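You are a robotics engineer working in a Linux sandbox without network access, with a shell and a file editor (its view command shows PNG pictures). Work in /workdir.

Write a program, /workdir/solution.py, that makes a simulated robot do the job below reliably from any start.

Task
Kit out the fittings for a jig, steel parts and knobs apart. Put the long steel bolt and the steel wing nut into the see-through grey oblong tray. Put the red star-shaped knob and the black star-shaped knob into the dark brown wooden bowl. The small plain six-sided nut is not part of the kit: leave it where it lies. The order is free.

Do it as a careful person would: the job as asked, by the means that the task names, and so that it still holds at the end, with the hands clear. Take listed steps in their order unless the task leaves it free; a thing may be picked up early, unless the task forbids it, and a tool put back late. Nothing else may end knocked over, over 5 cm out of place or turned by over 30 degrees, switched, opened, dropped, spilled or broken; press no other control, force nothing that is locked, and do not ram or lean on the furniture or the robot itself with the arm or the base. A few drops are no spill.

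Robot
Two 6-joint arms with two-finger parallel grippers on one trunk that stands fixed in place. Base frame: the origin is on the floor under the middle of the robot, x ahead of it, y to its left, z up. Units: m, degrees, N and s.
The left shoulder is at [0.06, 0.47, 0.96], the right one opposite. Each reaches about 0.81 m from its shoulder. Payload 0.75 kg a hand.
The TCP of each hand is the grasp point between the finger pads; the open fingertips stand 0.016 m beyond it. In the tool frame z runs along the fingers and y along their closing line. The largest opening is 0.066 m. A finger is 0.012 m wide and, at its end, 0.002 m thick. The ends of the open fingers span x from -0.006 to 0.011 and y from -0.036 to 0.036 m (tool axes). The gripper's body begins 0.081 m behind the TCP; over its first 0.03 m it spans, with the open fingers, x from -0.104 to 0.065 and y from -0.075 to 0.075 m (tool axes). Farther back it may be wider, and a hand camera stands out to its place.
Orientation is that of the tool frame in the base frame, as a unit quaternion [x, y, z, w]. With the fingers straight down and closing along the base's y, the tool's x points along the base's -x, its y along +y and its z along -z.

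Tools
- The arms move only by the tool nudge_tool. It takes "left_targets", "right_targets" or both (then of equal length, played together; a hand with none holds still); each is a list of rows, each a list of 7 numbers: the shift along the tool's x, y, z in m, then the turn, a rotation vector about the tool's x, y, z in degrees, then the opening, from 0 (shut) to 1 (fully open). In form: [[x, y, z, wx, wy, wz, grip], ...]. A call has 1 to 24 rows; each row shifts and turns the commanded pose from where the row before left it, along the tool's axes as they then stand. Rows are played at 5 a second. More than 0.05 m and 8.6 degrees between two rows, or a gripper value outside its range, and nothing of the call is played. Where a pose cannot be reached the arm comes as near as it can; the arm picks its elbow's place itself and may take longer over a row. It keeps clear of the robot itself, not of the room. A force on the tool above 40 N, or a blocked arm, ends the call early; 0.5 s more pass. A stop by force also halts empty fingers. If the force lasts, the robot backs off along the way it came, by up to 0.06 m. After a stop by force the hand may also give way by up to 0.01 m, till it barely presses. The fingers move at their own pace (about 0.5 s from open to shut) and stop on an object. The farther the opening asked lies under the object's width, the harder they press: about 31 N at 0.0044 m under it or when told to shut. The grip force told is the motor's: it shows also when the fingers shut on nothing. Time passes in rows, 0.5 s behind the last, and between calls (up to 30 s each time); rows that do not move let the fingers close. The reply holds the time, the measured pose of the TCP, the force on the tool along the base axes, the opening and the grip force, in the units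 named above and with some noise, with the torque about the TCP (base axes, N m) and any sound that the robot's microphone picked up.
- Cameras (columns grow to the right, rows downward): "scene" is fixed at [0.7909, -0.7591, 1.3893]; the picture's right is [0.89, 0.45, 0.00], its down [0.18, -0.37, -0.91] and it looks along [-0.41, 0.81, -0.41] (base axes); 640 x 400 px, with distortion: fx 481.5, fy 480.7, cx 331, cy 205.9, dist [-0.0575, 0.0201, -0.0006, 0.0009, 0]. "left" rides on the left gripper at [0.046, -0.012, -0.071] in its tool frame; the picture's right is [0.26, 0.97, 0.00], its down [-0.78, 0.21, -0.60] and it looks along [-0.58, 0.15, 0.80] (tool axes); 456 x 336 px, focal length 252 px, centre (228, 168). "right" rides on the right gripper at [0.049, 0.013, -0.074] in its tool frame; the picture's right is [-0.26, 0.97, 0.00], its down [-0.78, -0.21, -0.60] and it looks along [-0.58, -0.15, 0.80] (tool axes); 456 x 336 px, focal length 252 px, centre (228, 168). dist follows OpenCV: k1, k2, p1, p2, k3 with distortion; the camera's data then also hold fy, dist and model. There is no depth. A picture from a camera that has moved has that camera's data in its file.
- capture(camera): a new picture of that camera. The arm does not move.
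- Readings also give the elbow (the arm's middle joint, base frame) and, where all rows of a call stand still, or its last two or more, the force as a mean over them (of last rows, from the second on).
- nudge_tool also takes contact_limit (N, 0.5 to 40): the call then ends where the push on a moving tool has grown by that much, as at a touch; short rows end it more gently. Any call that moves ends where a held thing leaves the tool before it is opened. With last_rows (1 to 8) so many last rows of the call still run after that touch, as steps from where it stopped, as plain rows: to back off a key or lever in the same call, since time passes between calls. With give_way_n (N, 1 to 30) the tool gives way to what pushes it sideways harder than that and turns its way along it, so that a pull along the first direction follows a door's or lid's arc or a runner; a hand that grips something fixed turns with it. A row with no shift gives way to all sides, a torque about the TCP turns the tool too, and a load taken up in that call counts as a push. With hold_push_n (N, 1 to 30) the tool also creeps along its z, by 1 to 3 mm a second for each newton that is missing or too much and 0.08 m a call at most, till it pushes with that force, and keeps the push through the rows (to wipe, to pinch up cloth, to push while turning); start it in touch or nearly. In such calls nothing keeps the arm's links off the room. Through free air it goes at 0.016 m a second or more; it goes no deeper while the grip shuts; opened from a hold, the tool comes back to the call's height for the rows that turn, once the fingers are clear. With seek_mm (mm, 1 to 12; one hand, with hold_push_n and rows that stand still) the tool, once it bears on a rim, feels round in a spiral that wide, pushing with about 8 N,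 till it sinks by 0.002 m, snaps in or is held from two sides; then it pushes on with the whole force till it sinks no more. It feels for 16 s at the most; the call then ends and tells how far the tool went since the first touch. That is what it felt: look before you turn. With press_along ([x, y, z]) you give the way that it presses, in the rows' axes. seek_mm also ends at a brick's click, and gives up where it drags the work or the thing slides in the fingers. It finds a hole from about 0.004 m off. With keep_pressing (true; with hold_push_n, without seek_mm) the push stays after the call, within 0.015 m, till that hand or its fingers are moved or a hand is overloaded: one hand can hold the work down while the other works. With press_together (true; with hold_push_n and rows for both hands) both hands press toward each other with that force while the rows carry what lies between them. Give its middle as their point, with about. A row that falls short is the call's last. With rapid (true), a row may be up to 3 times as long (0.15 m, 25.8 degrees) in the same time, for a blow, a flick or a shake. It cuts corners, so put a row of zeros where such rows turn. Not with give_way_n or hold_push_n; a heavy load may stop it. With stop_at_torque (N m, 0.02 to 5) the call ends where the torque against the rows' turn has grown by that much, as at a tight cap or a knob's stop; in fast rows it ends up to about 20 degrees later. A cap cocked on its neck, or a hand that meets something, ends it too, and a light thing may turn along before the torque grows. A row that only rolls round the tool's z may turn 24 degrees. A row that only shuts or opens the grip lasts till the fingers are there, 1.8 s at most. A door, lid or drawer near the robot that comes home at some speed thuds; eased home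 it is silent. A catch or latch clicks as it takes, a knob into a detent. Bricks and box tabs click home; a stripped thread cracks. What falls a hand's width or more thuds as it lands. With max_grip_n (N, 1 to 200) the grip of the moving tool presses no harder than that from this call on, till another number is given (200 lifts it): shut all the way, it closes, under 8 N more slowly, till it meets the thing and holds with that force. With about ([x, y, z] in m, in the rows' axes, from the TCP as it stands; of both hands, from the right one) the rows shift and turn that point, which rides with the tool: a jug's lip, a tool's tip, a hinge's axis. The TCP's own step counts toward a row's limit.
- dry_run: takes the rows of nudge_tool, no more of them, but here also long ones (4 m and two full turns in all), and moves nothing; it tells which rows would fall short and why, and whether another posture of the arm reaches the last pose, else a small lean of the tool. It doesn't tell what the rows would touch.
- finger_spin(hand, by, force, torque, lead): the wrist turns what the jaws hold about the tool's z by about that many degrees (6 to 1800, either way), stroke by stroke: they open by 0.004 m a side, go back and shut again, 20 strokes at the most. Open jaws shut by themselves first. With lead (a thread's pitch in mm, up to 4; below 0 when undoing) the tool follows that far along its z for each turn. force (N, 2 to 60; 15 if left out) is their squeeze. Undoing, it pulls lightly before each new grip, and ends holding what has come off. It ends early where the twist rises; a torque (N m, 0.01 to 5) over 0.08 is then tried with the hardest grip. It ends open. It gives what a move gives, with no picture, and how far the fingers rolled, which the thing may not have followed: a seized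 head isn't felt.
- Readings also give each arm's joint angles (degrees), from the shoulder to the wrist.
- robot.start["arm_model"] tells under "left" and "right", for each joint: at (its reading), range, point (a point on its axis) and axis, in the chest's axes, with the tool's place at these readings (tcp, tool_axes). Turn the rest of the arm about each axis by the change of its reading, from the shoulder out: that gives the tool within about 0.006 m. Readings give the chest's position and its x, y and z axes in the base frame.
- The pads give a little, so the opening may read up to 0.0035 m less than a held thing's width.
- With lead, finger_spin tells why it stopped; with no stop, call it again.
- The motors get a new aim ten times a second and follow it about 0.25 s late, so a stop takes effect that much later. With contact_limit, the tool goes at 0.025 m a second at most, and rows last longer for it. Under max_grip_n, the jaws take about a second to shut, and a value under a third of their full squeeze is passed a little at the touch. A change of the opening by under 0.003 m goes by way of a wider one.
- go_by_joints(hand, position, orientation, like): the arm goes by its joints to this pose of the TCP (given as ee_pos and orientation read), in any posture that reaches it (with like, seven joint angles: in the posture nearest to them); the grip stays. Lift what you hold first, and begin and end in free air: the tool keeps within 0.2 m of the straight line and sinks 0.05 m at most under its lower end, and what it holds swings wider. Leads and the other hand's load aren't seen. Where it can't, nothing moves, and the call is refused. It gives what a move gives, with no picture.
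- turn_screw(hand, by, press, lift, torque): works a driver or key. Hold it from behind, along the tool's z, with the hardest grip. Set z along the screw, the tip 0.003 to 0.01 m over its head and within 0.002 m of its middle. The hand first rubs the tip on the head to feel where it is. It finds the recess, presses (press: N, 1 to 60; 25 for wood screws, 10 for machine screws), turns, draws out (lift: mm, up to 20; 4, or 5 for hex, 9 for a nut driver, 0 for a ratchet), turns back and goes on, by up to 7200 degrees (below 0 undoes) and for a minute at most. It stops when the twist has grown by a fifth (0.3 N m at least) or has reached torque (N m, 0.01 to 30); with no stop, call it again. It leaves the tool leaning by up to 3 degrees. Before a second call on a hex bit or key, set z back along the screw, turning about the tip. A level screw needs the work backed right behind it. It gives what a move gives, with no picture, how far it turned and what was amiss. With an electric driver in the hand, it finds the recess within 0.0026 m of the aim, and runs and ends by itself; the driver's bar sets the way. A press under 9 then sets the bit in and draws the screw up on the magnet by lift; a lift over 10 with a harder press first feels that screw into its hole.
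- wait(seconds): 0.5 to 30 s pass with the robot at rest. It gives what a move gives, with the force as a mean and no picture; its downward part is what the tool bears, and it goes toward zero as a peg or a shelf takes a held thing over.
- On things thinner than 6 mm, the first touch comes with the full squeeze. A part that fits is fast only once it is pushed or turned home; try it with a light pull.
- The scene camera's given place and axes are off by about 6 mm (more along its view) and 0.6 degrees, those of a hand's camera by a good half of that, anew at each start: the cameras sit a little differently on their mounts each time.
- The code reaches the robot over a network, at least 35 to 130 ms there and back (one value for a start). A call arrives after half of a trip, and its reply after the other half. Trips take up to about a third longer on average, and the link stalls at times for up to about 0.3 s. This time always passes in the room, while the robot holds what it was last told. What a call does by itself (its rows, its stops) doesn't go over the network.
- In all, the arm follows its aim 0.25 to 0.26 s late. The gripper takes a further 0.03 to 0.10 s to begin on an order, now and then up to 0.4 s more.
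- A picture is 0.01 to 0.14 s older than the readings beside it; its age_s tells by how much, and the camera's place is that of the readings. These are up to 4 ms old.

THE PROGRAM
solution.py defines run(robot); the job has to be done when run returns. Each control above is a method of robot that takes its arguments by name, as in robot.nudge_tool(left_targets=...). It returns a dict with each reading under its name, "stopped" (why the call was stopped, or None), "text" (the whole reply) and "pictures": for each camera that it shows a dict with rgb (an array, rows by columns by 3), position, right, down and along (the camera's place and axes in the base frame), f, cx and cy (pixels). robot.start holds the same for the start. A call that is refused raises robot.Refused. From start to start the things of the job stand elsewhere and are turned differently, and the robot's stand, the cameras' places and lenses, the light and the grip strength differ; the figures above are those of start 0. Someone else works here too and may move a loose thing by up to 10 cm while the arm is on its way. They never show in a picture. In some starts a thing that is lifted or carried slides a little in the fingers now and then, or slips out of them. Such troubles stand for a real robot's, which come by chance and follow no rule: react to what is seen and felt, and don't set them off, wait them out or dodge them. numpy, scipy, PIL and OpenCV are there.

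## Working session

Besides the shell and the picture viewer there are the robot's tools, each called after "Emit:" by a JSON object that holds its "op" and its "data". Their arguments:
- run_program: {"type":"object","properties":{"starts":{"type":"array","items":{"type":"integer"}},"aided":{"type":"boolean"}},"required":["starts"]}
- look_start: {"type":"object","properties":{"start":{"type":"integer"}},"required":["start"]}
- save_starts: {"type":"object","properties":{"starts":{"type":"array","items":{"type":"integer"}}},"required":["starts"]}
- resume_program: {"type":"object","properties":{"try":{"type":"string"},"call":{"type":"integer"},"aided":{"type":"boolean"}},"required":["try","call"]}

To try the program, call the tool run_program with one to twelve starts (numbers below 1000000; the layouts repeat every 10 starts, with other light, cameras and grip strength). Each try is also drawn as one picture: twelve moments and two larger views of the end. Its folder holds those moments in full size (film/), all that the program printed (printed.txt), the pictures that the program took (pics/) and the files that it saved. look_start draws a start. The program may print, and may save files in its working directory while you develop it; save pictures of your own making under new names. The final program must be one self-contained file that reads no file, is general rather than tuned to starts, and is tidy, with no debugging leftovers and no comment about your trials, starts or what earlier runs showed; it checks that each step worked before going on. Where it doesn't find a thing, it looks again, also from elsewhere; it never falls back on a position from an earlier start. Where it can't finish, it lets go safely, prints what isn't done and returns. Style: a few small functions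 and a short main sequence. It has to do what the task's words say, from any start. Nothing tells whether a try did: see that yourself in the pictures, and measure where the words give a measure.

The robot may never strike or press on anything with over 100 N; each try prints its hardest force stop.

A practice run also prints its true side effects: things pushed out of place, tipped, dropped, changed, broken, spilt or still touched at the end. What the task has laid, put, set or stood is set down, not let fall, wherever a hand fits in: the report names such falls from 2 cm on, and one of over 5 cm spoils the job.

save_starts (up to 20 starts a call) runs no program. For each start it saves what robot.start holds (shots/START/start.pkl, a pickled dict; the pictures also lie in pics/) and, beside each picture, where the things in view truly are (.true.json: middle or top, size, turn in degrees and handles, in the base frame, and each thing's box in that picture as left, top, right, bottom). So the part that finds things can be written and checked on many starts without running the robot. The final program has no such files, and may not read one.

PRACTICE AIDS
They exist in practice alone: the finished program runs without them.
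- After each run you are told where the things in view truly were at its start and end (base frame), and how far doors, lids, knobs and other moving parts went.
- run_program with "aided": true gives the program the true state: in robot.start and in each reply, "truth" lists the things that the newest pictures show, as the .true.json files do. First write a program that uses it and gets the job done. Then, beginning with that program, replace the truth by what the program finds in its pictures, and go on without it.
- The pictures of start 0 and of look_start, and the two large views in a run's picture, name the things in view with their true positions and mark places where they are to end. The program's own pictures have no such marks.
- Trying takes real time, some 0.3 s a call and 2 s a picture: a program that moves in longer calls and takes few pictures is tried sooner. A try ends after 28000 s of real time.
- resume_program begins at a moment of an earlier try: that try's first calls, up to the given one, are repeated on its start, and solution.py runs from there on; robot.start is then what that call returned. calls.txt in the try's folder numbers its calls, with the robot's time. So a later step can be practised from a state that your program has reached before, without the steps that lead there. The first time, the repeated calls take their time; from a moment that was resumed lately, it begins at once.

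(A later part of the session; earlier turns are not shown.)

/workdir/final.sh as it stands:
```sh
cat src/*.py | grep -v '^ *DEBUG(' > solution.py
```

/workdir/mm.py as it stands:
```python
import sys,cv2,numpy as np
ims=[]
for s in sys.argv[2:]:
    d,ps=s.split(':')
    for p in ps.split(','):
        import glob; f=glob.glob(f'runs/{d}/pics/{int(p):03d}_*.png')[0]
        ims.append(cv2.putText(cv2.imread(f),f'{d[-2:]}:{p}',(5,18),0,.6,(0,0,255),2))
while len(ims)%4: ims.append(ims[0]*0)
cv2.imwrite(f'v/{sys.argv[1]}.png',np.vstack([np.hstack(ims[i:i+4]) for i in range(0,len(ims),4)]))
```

```bash
cd /workdir && sh final.sh && python3 -c "import solution" && wc -l solution.py && awk 'length>120{print FILENAME": "FNR}' solution.py; grep -n "DEBUG\|pickle\|open(\|truth" solution.py; python3 -m pyflakes solution.py 2>&1 | head; cp solution.py final_v2.py; diff final_v1.py solution.py | head -150
```

```text
1061 solution.py
python3.13: No module named pyflakes
21c21
< OPEN, EMPTY, RELEASE = 0.066, 0.002, 0.018  # full opening; opening when shut on nothing; extra opening to let go
---
> OPEN, EMPTY, RELEASE = 0.066, 0.001, 0.018  # full opening; opening when shut on nothing; extra opening to let go
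23c23
< EASY_STRETCH, FULL_STRETCH = 0.586, 0.604   # from shoulder to wrist
---
> EASY_STRETCH, FULL_STRETCH = 0.580, 0.604   # from shoulder to wrist
111c111
<     return np.degrees(np.arccos(-pose[2, 2]))
---
>     return np.degrees(np.arctan2(np.linalg.norm(pose[:2, 2]), -pose[2, 2]))
133a134
>         self.blocked = []                                       # places that the wrist could not get to
166a168,170
>     def stretch(self, pose):
>         return np.linalg.norm(self.wrist(pose))
> 
182c186
<         while np.linalg.norm(self.wrist(pose)) > EASY_STRETCH:
---
>         while self.stretch(pose) > EASY_STRETCH:
185a190,196
>     def forearm(self, pose):
>         """Points along the forearm's lower edges."""
>         wrist = self.wrist(pose)
>         up = np.cross(np.cross(wrist, [0, 0, 1]), wrist)
>         elbow = wrist / 2 + up / np.linalg.norm(up) * np.sqrt(max(0, LINK ** 2 - wrist @ wrist / 4))
>         return np.vstack([self.shoulder + np.linspace(elbow, wrist, 30) + [0, side, -0.03] for side in (-0.035, 0.035)])
> 
218c229,230
<         self.play(np.zeros((3, 6)))
---
>         if self.play(np.zeros((3, 6))):     # a stop by force halts the fingers too
>             self.play(np.zeros((3, 6)))
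239c251,254
<         """Step till the hand is that near the goal; returns how far off it stays."""
---
>         """Step till the hand is that near the goal, more slowly after a stop by force.
> 
>         A stretched arm is given more chances, since the friction of its joints reads as a great force on the tool.
>         """
241,244c256,260
<         for _ in range(tries):
<             stops += bool(self.step(goal, stride / (1 + 2 * stops)))
<             miss = np.linalg.norm((goal - self.pose())[:3, 3])
<             if stops > 2:
---
>         while tries:
>             stopped = bool(self.step(goal, stride / min(1 + 2 * stops, 5)))
>             stops, tries = stops + stopped, tries - (not stopped)
>             if stopped and stops > (8 if self.stretch(self.pose()) > EASY_STRETCH else 2):
>                 self.blocked.append(self.wrist(goal))
246,248c262,263
<             if miss < within and not self.reply["stopped"]:
<                 break
<         return miss
---
>             if not stopped and np.linalg.norm((goal - self.pose())[:3, 3]) < within:
>                 return
563a579,584
> def red_peeps_out(bowl, view):
>     """Whether any red shows in the bowl's mouth: the red knob may lie all but hidden under the other."""
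>     mouth = view.silhouette([moved(bowl.pose, rings((60, 55)))]) * view.free
>     return np.count_nonzero(red(view)[0] * mouth > 0.6) > 2
> 
> 
751,753c772,773
<         known = [self.things[other] for other in kin(name) if other in self.things]
<         found = recognise([name], views, known, lambda point: container.covers(point, 0.006),
<                           ROOM[container.name][0], expected)
---
>         known, floor = [self.things[other] for other in kin(name) if other in self.things], ROOM[container.name][0]
>         found = recognise([name], views, known, lambda point: container.covers(point, 0.006), floor, expected)
757a778,779
>         if name == "red knob" and any(red_peeps_out(container, view) for view in views):
>             self.things.setdefault(name, Thing(name, KNOB[0], container.place + [0, 0, 0, floor]))
836,837c858,866
<     """How awkward a pose is for the arm, with room to lift from it."""
<     return (swing / 60) ** 2 + (max(0, np.linalg.norm(arm.wrist(pose) + [0, 0, 0.04]) - 0.575) / 0.014) ** 2
---
>     """How awkward a pose is for the arm, with room to lift from it; more so where the arm was stopped before."""
>     wrist = arm.wrist(pose)
>     return ((swing / 60) ** 2 + (max(0, np.linalg.norm(wrist + [0, 0, 0.04]) - 0.575) / 0.014) ** 2
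>             + 20 * sum(np.linalg.norm(wrist - place) < 0.05 for place in arm.blocked))
> 
> 
> def can_take(arm, pose, relief):
>     """Whether the arm reaches the pose with its forearm clear of the relief."""
>     return arm.reaches(pose) and clearance(relief, [frame()], arm.forearm(pose)) > 0
844a874,881
> def grip_pose(grip, heading, tilt, depth):
>     """The hand around the point, by a depth of 0 to 1; a flat hand judges distance worse, so it reaches farther."""
>     farther = depth * 0.007 * ramp(tilt, 30, 60) * frame(rotvec=(0, 0, np.radians(heading)))[:3, 0]
>     pose = hand_pose(grip + farther, heading, tilt) @ frame((-0.003, 0, 0.004 * depth - 0.012))
>     pose[2, 3] += max(0, BENCH + 0.001 - moved(pose, np.array([0.009, 0, 0.016]))[2])
>     return pose
> 
> 
854,858c891,894
<         for tilt, shallower in itertools.product(range(0, 71, 2), (0, 0.004)):
<             pose = hand_pose(grip, heading, tilt) @ frame((-0.003, 0, -0.008 - shallower))
<             pose[2, 3] += max(0, BENCH + 0.002 - moved(pose, np.array([0.009, 0, 0.016]))[2])
<             cost = strain(arm, pose, swing) + (askew / 15) ** 2 + ((tilt - suited) / 20) ** 2 + shallower / 0.002
<             if askew < 60 and arm.reaches(pose):
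---
>         for tilt, depth in itertools.product(range(0, 71, 2), (1, 0.5, 0)):
>             pose = grip_pose(grip, heading, tilt, depth)
>             cost = strain(arm, pose, swing) + (askew / 15) ** 2 + ((tilt - suited) / 20) ** 2 + 5 * (1 - depth)
>             if (askew < 60 or thing.shape.radius < 0.4 * OPEN) and arm.reaches(pose):
873c909,910
<                 if clearance(relief, way, hand_cloud(opening, opening / 2)) > 0 and all(map(arm.reaches, way)):
---
>                 if (clearance(relief, way, hand_cloud(opening, opening / 2)) > 0
>                         and all(can_take(arm, stage, relief) for stage in way)):
885c922
<             for tilt in range(0, 63, 4):
---
>             for tilt in range(0, 77, 4):
890c927
<                 if arm.reaches(pose):
---
>                 if can_take(arm, pose, relief):
892c929
<                                     + ((tilt - tilt_of(arm.source)) / 14) ** 2, pose))
---
>                                     + ((tilt - tilt_of(arm.source)) / 14) ** 2 + max(0, tilt - 60) / 2, pose))
923c960,961
<     if not max(EMPTY, thing.shape.width - 0.007) < arm.reading("opening") < thing.shape.width + 0.008:
---
>     load = moved(np.linalg.inv(arm.source), thing.points())
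>     if not EMPTY < arm.reading("opening") < np.ptp(load[:, 1]) + 0.005:
925c963
<     arm.load = moved(np.linalg.inv(arm.source), thing.points())
---
>     arm.load = load
```

Emit:
{"op": "run_program", "data": {"starts": [54,55,56,57,58,59,60,61,62,63]}}

```text
start 54: the program ran to its end; ended at 837 s after 537 calls; force stops 0; side effects: clear tray was pushed out of place; picture: runs/027_start54/film.png
truly, at the start (base frame, m): bolt middle [0.411, -0.401, 0.939], turned -48.0 degrees; clear parts tray middle [0.453, -0.252, 0.947], turned -153.0 degrees; wing nut middle [0.612, -0.248, 0.94], turned 146.0 degrees; star knob middle [0.369, 0.185, 0.95], turned -131.0 degrees; turned walnut bowl middle [0.406, -0.033, 0.957], turned -17.0 degrees; star knob middle [0.504, 0.178, 0.95], turned 10.0 degrees; spare bar lamp middle [0.528, 0.667, 0.941], turned -172.0 degrees; nut middle [0.607, -0.1, 0.934], turned 180.0 degrees
truly, at the end (base frame, m): bolt middle [0.406, -0.414, 0.939], turned -48.0 degrees; clear parts tray middle [0.411, -0.325, 0.948], turned -144.0 degrees; wing nut middle [0.443, -0.349, 0.943], turned -161.0 degrees; star knob middle [0.412, -0.042, 0.956], turned -140.0 degrees; turned walnut bowl middle [0.406, -0.033, 0.957], turned -17.0 degrees; star knob middle [0.396, -0.013, 0.966], turned -16.0 degrees; nut middle [0.607, -0.1, 0.934], turned 180.0 degrees; spare bar lamp middle [0.528, 0.667, 0.941], turned -172.0 degrees
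truly, parts that move: end chest top drawer slides from 0 (shut) to 420 (open) mm: 0 at the start, 0 to 0 on the way, 0 at the end; end chest second drawer slides from 0 (shut) to 420 (open) mm: 0 at the start, 0 to 0 on the way, 0 at the end
bolt: the tray does not stay put
bolt: the grip missed it
bolt: the tray is not where it was
bolt: the grip missed it
bolt: the tray is nowhere to be seen
bolt: the bolt is nowhere to be seen
NOT DONE: the bolt was not seen in the tray.
The wing nut is in the tray.
The red knob is in the bowl.
The black knob is in the bowl.

start 55: the program ran to its end; ended at 259 s after 183 calls; force stops 0; side effects: none; picture: runs/027_start55/film.png
truly, at the start (base frame, m): bolt middle [0.474, -0.334, 0.939], turned -48.0 degrees; clear parts tray middle [0.519, -0.082, 0.948], turned 93.0 degrees; wing nut middle [0.544, -0.295, 0.94], turned 58.0 degrees; star knob middle [0.553, 0.295, 0.95], turned -166.0 degrees; turned walnut bowl middle [0.488, 0.073, 0.957], turned -99.0 degrees; star knob middle [0.631, 0.297, 0.95], turned 116.0 degrees
truly, at the end (base frame, m): bolt middle [0.475, -0.086, 0.942], turned 21.0 degrees; clear parts tray middle [0.519, -0.082, 0.948], turned 93.0 degrees; wing nut middle [0.535, -0.081, 0.943], turned 18.0 degrees; star knob middle [0.496, 0.069, 0.956], turned 172.0 degrees; turned walnut bowl middle [0.488, 0.073, 0.957], turned -99.0 degrees; star knob middle [0.469, 0.093, 0.963], turned 98.0 degrees
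truly, parts that move: end chest top drawer slides from 0 (shut) to 420 (open) mm: 0 at the start, 0 to 0 on the way, 0 at the end; end chest second drawer slides from 0 (shut) to 420 (open) mm: 0 at the start, 0 to 0 on the way, 0 at the end
The bolt is in the tray.
The wing nut is in the tray.
The red knob is in the bowl.
The black knob is in the bowl.

start 56: the program did not end by itself; ended at 186 s after 140 calls; force stops 0; side effects: star knob is still touched; picture: runs/027_start56/film.png
truly, at the start (base frame, m): bolt middle [0.369, -0.3, 0.939], turned -121.0 degrees; clear parts tray middle [0.404, -0.151, 0.948], turned -58.0 degrees; wing nut middle [0.566, -0.245, 0.94], turned -49.0 degrees; star knob middle [0.375, 0.218, 0.95], turned -40.0 degrees; turned walnut bowl middle [0.379, 0.03, 0.957], turned -180.0 degrees; star knob middle [0.479, 0.15, 0.95], turned 14.0 degrees; nut middle [0.559, -0.05, 0.934], turned -180.0 degrees; spare bar lamp middle [0.527, 0.717, 0.941], turned -172.0 degrees
truly, at the end (base frame, m): bolt middle [0.372, -0.167, 0.942], turned -139.0 degrees; clear parts tray middle [0.404, -0.151, 0.948], turned -58.0 degrees; wing nut middle [0.437, -0.129, 0.943], turned 42.0 degrees; star knob middle [0.39, 0.022, 0.956], turned -34.0 degrees; turned walnut bowl middle [0.379, 0.03, 0.957], turned -180.0 degrees; star knob middle [0.48, 0.151, 0.95], turned 13.0 degrees; nut middle [0.559, -0.05, 0.934], turned -180.0 degrees
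truly, parts that move: end chest top drawer slides from 0 (shut) to 420 (open) mm: 0 at the start, 0 to 0 on the way, 0 at the end

start 57: the program ran to its end; ended at 271 s after 185 calls; force stops 0; side effects: none; picture: runs/027_start57/film.png
truly, at the start (base frame, m): bolt middle [0.455, -0.292, 0.939], turned 153.0 degrees; clear parts tray middle [0.448, -0.049, 0.947], turned 170.0 degrees; wing nut middle [0.6, -0.167, 0.94], turned 7.0 degrees; star knob middle [0.512, 0.36, 0.95], turned -39.0 degrees; turned walnut bowl middle [0.506, 0.142, 0.957], turned 94.0 degrees; star knob middle [0.745, 0.245, 0.95], turned -25.0 degrees; end chest top drawer middle [0.514, -0.38, 0.785], slid to 0.0 (shut 0.0, open 0.42)
truly, at the end (base frame, m): bolt middle [0.44, -0.084, 0.942], turned -136.0 degrees; clear parts tray middle [0.448, -0.049, 0.947], turned 170.0 degrees; wing nut middle [0.468, -0.013, 0.943], turned 28.0 degrees; star knob middle [0.516, 0.133, 0.956], turned -60.0 degrees; turned walnut bowl middle [0.506, 0.141, 0.957], turned 92.0 degrees; star knob middle [0.483, 0.135, 0.968], turned -79.0 degrees; end chest top drawer middle [0.514, -0.38, 0.785], slid to 0.0 (shut 0.0, open 0.42)
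truly, parts that move: end chest top drawer slides from 0 (shut) to 420 (open) mm: 0 at the start, 0 to 0 on the way, 0 at the end; end chest second drawer slides from 0 (shut) to 420 (open) mm: 0 at the start, 0 to 0 on the way, 0 at the end; end chest third drawer slides from 0 (shut) to 420 (open) mm: 0 at the start, 0 to 0 on the way, 0 at the end
The bolt is in the tray.
The wing nut is in the tray.
The red knob is in the bowl.
The black knob is in the bowl.

start 58: the program ran to its end; ended at 275 s after 181 calls; force stops 0; side effects: none; picture: runs/027_start58/film.png
truly, at the start (base frame, m): bolt middle [0.485, -0.358, 0.939], turned -124.0 degrees; clear parts tray middle [0.403, -0.12, 0.948], turned -120.0 degrees; wing nut middle [0.424, -0.275, 0.94], turned -156.0 degrees; star knob middle [0.368, 0.223, 0.95], turned -146.0 degrees; turned walnut bowl middle [0.533, 0.088, 0.957], turned 84.0 degrees; star knob middle [0.622, 0.282, 0.95], turned 10.0 degrees; spare bar lamp middle [0.527, 0.767, 0.941], turned -172.0 degrees
truly, at the end (base frame, m): bolt middle [0.433, -0.139, 0.942], turned -139.0 degrees; clear parts tray middle [0.405, -0.122, 0.948], turned -120.0 degrees; wing nut middle [0.393, -0.103, 0.943], turned -133.0 degrees; star knob middle [0.543, 0.076, 0.956], turned -146.0 degrees; turned walnut bowl middle [0.533, 0.088, 0.957], turned 84.0 degrees; star knob middle [0.525, 0.108, 0.964], turned -4.0 degrees
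truly, parts that move: end chest top drawer slides from 0 (shut) to 420 (open) mm: 0 at the start, 0 to 0 on the way, 0 at the end; end chest second drawer slides from 0 (shut) to 420 (open) mm: 0 at the start, 0 to 0 on the way, 0 at the end
The bolt is in the tray.
The wing nut is in the tray.
The red knob is in the bowl.
The black knob is in the bowl.

start 59: the program ran to its end; ended at 295 s after 205 calls; force stops 0; side effects: none; picture: runs/027_start59/film.png
truly, at the start (base frame, m): bolt middle [0.615, -0.397, 0.939], turned 148.0 degrees; clear parts tray middle [0.526, -0.193, 0.947], turned 102.0 degrees; wing nut middle [0.523, -0.378, 0.94], turned 122.0 degrees; star knob middle [0.457, 0.187, 0.95], turned -79.0 degrees; turned walnut bowl middle [0.44, -0.01, 0.957], turned 112.0 degrees; star knob middle [0.624, 0.203, 0.95], turned 12.0 degrees; spare bar lamp middle [0.527, 0.767, 0.941], turned -172.0 degrees
truly, at the end (base frame, m): bolt middle [0.543, -0.194, 0.942], turned -153.0 degrees; clear parts tray middle [0.526, -0.193, 0.947], turned 102.0 degrees; wing nut middle [0.474, -0.205, 0.943], turned -167.0 degrees; star knob middle [0.44, -0.02, 0.956], turned -124.0 degrees; turned walnut bowl middle [0.439, -0.01, 0.957], turned 109.0 degrees; star knob middle [0.423, 0.004, 0.968], turned 0.0 degrees
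truly, parts that move: end chest top drawer slides from 0 (shut) to 420 (open) mm: 0 at the start, 0 to 0 on the way, 0 at the end; end chest second drawer slides from 0 (shut) to 420 (open) mm: 0 at the start, 0 to 0 on the way, 0 at the end
bolt: it is not where it was
The bolt is in the tray.
The wing nut is in the tray.
The red knob is in the bowl.
The black knob is in the bowl.

start 60: the program ran to its end; ended at 278 s after 203 calls; force stops 0; side effects: none; picture: runs/027_start60/film.png
truly, at the start (base frame, m): bolt middle [0.497, -0.342, 0.939], turned -45.0 degrees; clear parts tray middle [0.593, -0.165, 0.947], turned -107.0 degrees; wing nut middle [0.574, -0.279, 0.94], turned 99.0 degrees; star knob middle [0.459, 0.195, 0.95], turned -117.0 degrees; turned walnut bowl middle [0.522, 0.053, 0.957], turned -168.0 degrees; star knob middle [0.733, 0.202, 0.95], turned 113.0 degrees; spare bar lamp middle [0.528, 0.667, 0.941], turned -172.0 degrees
truly, at the end (base frame, m): bolt middle [0.555, -0.164, 0.942], turned 71.0 degrees; clear parts tray middle [0.592, -0.166, 0.947], turned -107.0 degrees; wing nut middle [0.603, -0.153, 0.943], turned 30.0 degrees; star knob middle [0.526, 0.045, 0.956], turned -136.0 degrees; turned walnut bowl middle [0.522, 0.052, 0.957], turned -168.0 degrees; star knob middle [0.51, 0.073, 0.967], turned 75.0 degrees
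red knob: it is not where it was
The bolt is in the tray.
The wing nut is in the tray.
The red knob is in the bowl.
The black knob is in the bowl.

start 61: the program ran to its end; ended at 275 s after 197 calls; force stops 0; side effects: none; picture: runs/027_start61/film.png
truly, at the start (base frame, m): bolt middle [0.56, -0.307, 0.939], turned 88.0 degrees; clear parts tray middle [0.456, -0.003, 0.947], turned -98.0 degrees; wing nut middle [0.61, -0.059, 0.94], turned 32.0 degrees; star knob middle [0.462, 0.32, 0.95], turned -86.0 degrees; turned walnut bowl middle [0.448, 0.198, 0.957], turned -85.0 degrees; star knob middle [0.633, 0.319, 0.95], turned 127.0 degrees; end chest top drawer middle [0.514, -0.48, 0.785], slid to 0.0 (shut 0.0, open 0.42)
truly, at the end (base frame, m): bolt middle [0.426, 0.012, 0.942], turned 71.0 degrees; clear parts tray middle [0.455, -0.002, 0.947], turned -98.0 degrees; star knob middle [0.441, 0.203, 0.956], turned -101.0 degrees; turned walnut bowl middle [0.448, 0.198, 0.957], turned -85.0 degrees; star knob middle [0.472, 0.198, 0.968], turned 101.0 degrees; end chest top drawer middle [0.514, -0.48, 0.785], slid to 0.0 (shut 0.0, open 0.42)
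truly, parts that move: end chest top drawer slides from 0 (shut) to 420 (open) mm: 0 at the start, 0 to 0 on the way, 0 at the end; end chest second drawer slides from 0 (shut) to 420 (open) mm: 0 at the start, 0 to 0 on the way, 0 at the end; end chest third drawer slides from 0 (shut) to 420 (open) mm: 0 at the start, 0 to 0 on the way, 0 at the end
The bolt is in the tray.
The wing nut is in the tray.
The red knob is in the bowl.
The black knob is in the bowl.

start 62: the program ran to its end; ended at 272 s after 188 calls; force stops 0; side effects: none; picture: runs/027_start62/film.png
truly, at the start (base frame, m): bolt middle [0.69, -0.302, 0.939], turned -125.0 degrees; clear parts tray middle [0.507, -0.135, 0.947], turned 134.0 degrees; wing nut middle [0.762, -0.178, 0.94], turned 154.0 degrees; star knob middle [0.557, 0.244, 0.95], turned -26.0 degrees; turned walnut bowl middle [0.695, 0.103, 0.957], turned -14.0 degrees; star knob middle [0.793, 0.255, 0.95], turned 40.0 degrees; spare bar lamp middle [0.528, 0.767, 0.941], turned -172.0 degrees
truly, at the end (base frame, m): bolt middle [0.475, -0.16, 0.942], turned -144.0 degrees; clear parts tray middle [0.507, -0.135, 0.947], turned 134.0 degrees; wing nut middle [0.535, -0.116, 0.943], turned 137.0 degrees; star knob middle [0.697, 0.105, 0.956], turned -37.0 degrees; turned walnut bowl middle [0.695, 0.103, 0.957], turned -14.0 degrees; star knob middle [0.676, 0.117, 0.97], turned 9.0 degrees
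truly, parts that move: end chest top drawer slides from 0 (shut) to 420 (open) mm: 0 at the start, 0 to 0 on the way, 0 at the end; end chest second drawer slides from 0 (shut) to 420 (open) mm: 0 at the start, 0 to 0 on the way, 0 at the end
The bolt is in the tray.
The wing nut is in the tray.
The red knob is in the bowl.
The black knob is in the bowl.

start 63: the program ran to its end; ended at 268 s after 188 calls; force stops 0; side effects: none; picture: runs/027_start63/film.png
truly, at the start (base frame, m): bolt middle [0.528, -0.238, 0.939], turned -156.0 degrees; clear parts tray middle [0.556, -0.057, 0.947], turned 89.0 degrees; wing nut middle [0.62, -0.184, 0.94], turned 125.0 degrees; star knob middle [0.518, 0.282, 0.95], turned 180.0 degrees; turned walnut bowl middle [0.509, 0.131, 0.957], turned 159.0 degrees; star knob middle [0.683, 0.197, 0.95], turned 94.0 degrees
truly, at the end (base frame, m): clear parts tray middle [0.555, -0.058, 0.947], turned 89.0 degrees; wing nut middle [0.596, -0.044, 0.943], turned 175.0 degrees; star knob middle [0.513, 0.126, 0.956], turned 158.0 degrees; turned walnut bowl middle [0.509, 0.131, 0.957], turned 159.0 degrees; star knob middle [0.502, 0.156, 0.968], turned 67.0 degrees
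truly, parts that move: narrow chest top drawer slides from 0 (shut) to 420 (open) mm: 0 at the start, 0 to 0 on the way, 0 at the end
The bolt is in the tray.
The wing nut is in the tray.
The red knob is in the bowl.
The black knob is in the bowl.
```

```bash
cd /workdir; ls runs/027_start56 runs/027_start54; echo ---; cat runs/027_start56/printed.txt; echo ---; tail -12 runs/027_start56/calls.txt | cut -c1-250; ls -la --time-style=full-iso runs/027_start5[4-8]/calls.txt; ls -la --time-style=full-iso runs/027_start56/pics | tail -6; free -m; dmesg 2>/dev/null | tail -5
```

```text
runs/027_start54:
calls.txt
film
film.png
pics
printed.txt
solution.py

runs/027_start56:
calls.txt
film
film.png
pics
printed.txt
solution.py
---
---
129 175.4 s nudge_tool
130 177.2 s nudge_tool
131 178.1 s nudge_tool
132 178.2 s capture
133 178.2 s capture
134 180.7 s nudge_tool
135 180.7 s capture
136 182.5 s nudge_tool
137 182.6 s capture
138 184.2 s nudge_tool
139 184.2 s capture
140 186.3 s nudge_tool
-rw-r--r-- 1 agent agent 11745 1970-01-01 00:00:00.000000000 +0000 runs/027_start54/calls.txt
-rw-r--r-- 1 agent agent  3869 1970-01-01 00:00:00.000000000 +0000 runs/027_start55/calls.txt
-rw-r--r-- 1 agent agent  2900 1970-01-01 00:00:00.000000000 +0000 runs/027_start56/calls.txt
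-rw-r--r-- 1 agent agent  3918 1970-01-01 00:00:00.000000000 +0000 runs/027_start57/calls.txt
-rw-r--r-- 1 agent agent  3825 1970-01-01 00:00:00.000000000 +0000 runs/027_start58/calls.txt
-rw-r--r-- 1 agent agent    198 1970-01-01 00:00:00.000000000 +0000 159_left.json
-rw-r--r-- 1 agent agent 183869 1970-01-01 00:00:00.000000000 +0000 159_left.png
-rw-r--r-- 1 agent agent    199 1970-01-01 00:00:00.000000000 +0000 161_left.json
-rw-r--r-- 1 agent agent 179298 1970-01-01 00:00:00.000000000 +0000 161_left.png
-rw-r--r-- 1 agent agent    200 1970-01-01 00:00:00.000000000 +0000 163_left.json
-rw-r--r-- 1 agent agent 181190 1970-01-01 00:00:00.000000000 +0000 163_left.png
               total        used        free      shared  buff/cache   available
Mem:            3984         264        3817          13          55        3720
Swap:              0           0           0
```

View /workdir/runs/027_start54/film.png

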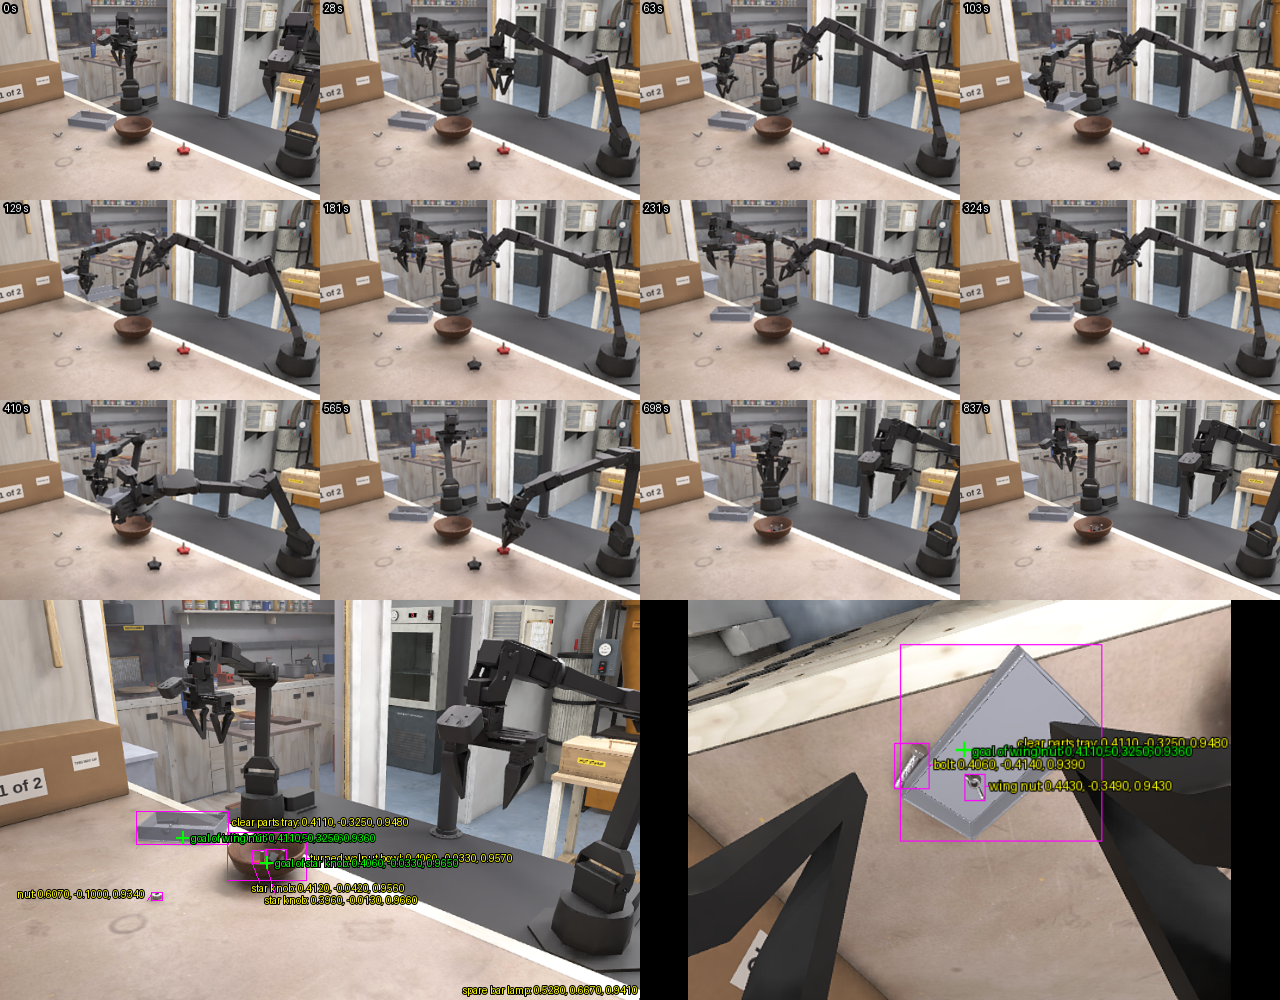

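```bash
cd /workdir && ls runs/027_start54/pics/*.png | sed 's/.*\///; s/.png//' | sed -n '4,60p' | tr '\n' ' '; sed -n '30,110p' runs/027_start54/calls.txt | tr '\n' ';' | sed 's/ s nudge_tool//g'; P=$(ls runs/027_start54/pics/*.png | sed 's/.*\///; s/_.*//' | sed -n '20,35p' | tr '\n' ',' | sed 's/,$//'); python3 mm.py a 027_start54:$P; P=$(ls runs/027_start54/pics/*.png | sed 's/.*\///; s/_.*//' | sed -n '4,11p' | tr '\n' ',' | sed 's/,$//'); python3 mm.py b 027_start54:$P
```

```text
002_right 004_right 007_right 009_right 012_right 014_right 016_right 019_right 022_left 025_left 027_left 030_left 032_left 034_left 037_left 039_left 048_left 049_right 051_right 053_right 064_right 072_left 074_left 080_left 086_left 092_left 095_left 098_left 105_left 121_right 126_right 130_right 133_right 138_right 143_left 144_right 146_right 148_right 158_right 168_right 172_right 175_right 180_right 186_left 195_left 196_right 198_right 200_right 209_right 219_right 225_left 226_right 228_right 230_right 236_right 243_left 248_left 30 40.9;31 41.0 s capture;32 43.7;33 43.8 s capture;34 45.4;35 57.3;36 58.3;37 59.5;38 61.5;39 62.5;40 62.6 s capture;41 62.7 s capture;42 65.0;43 65.1 s capture;44 66.9;45 67.0 s capture;46 68.7;47 69.7;48 70.7;49 71.7;50 72.6;51 73.6;52 74.6;53 75.6;54 75.7 s capture;55 82.2;56 85.2;57 86.4;58 90.0;59 91.2;60 91.2 s capture;61 92.8;62 92.8 s capture;63 95.7;64 96.9;65 98.5;66 99.9;67 100.0 s capture;68 102.5;69 103.9;70 105.7;71 106.9;72 107.0 s capture;73 109.4;74 110.8;75 112.6;76 113.8;77 113.8 s capture;78 115.4;79 115.5 s capture;80 117.8;81 118.8;82 118.9 s capture;83 122.4;84 123.4;85 124.8;86 126.2;87 127.4;88 127.5 s capture;89 129.2;90 130.2;91 131.4;92 133.8;93 134.9;94 136.7;95 138.1;96 140.6;97 142.0;98 143.6;99 146.4;100 147.4;101 147.5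 s capture;102 149.7;103 150.7;104 152.7;105 153.7;106 153.8 s capture;107 171.1;108 172.2;109 172.3 s capture;110 175.7;
```

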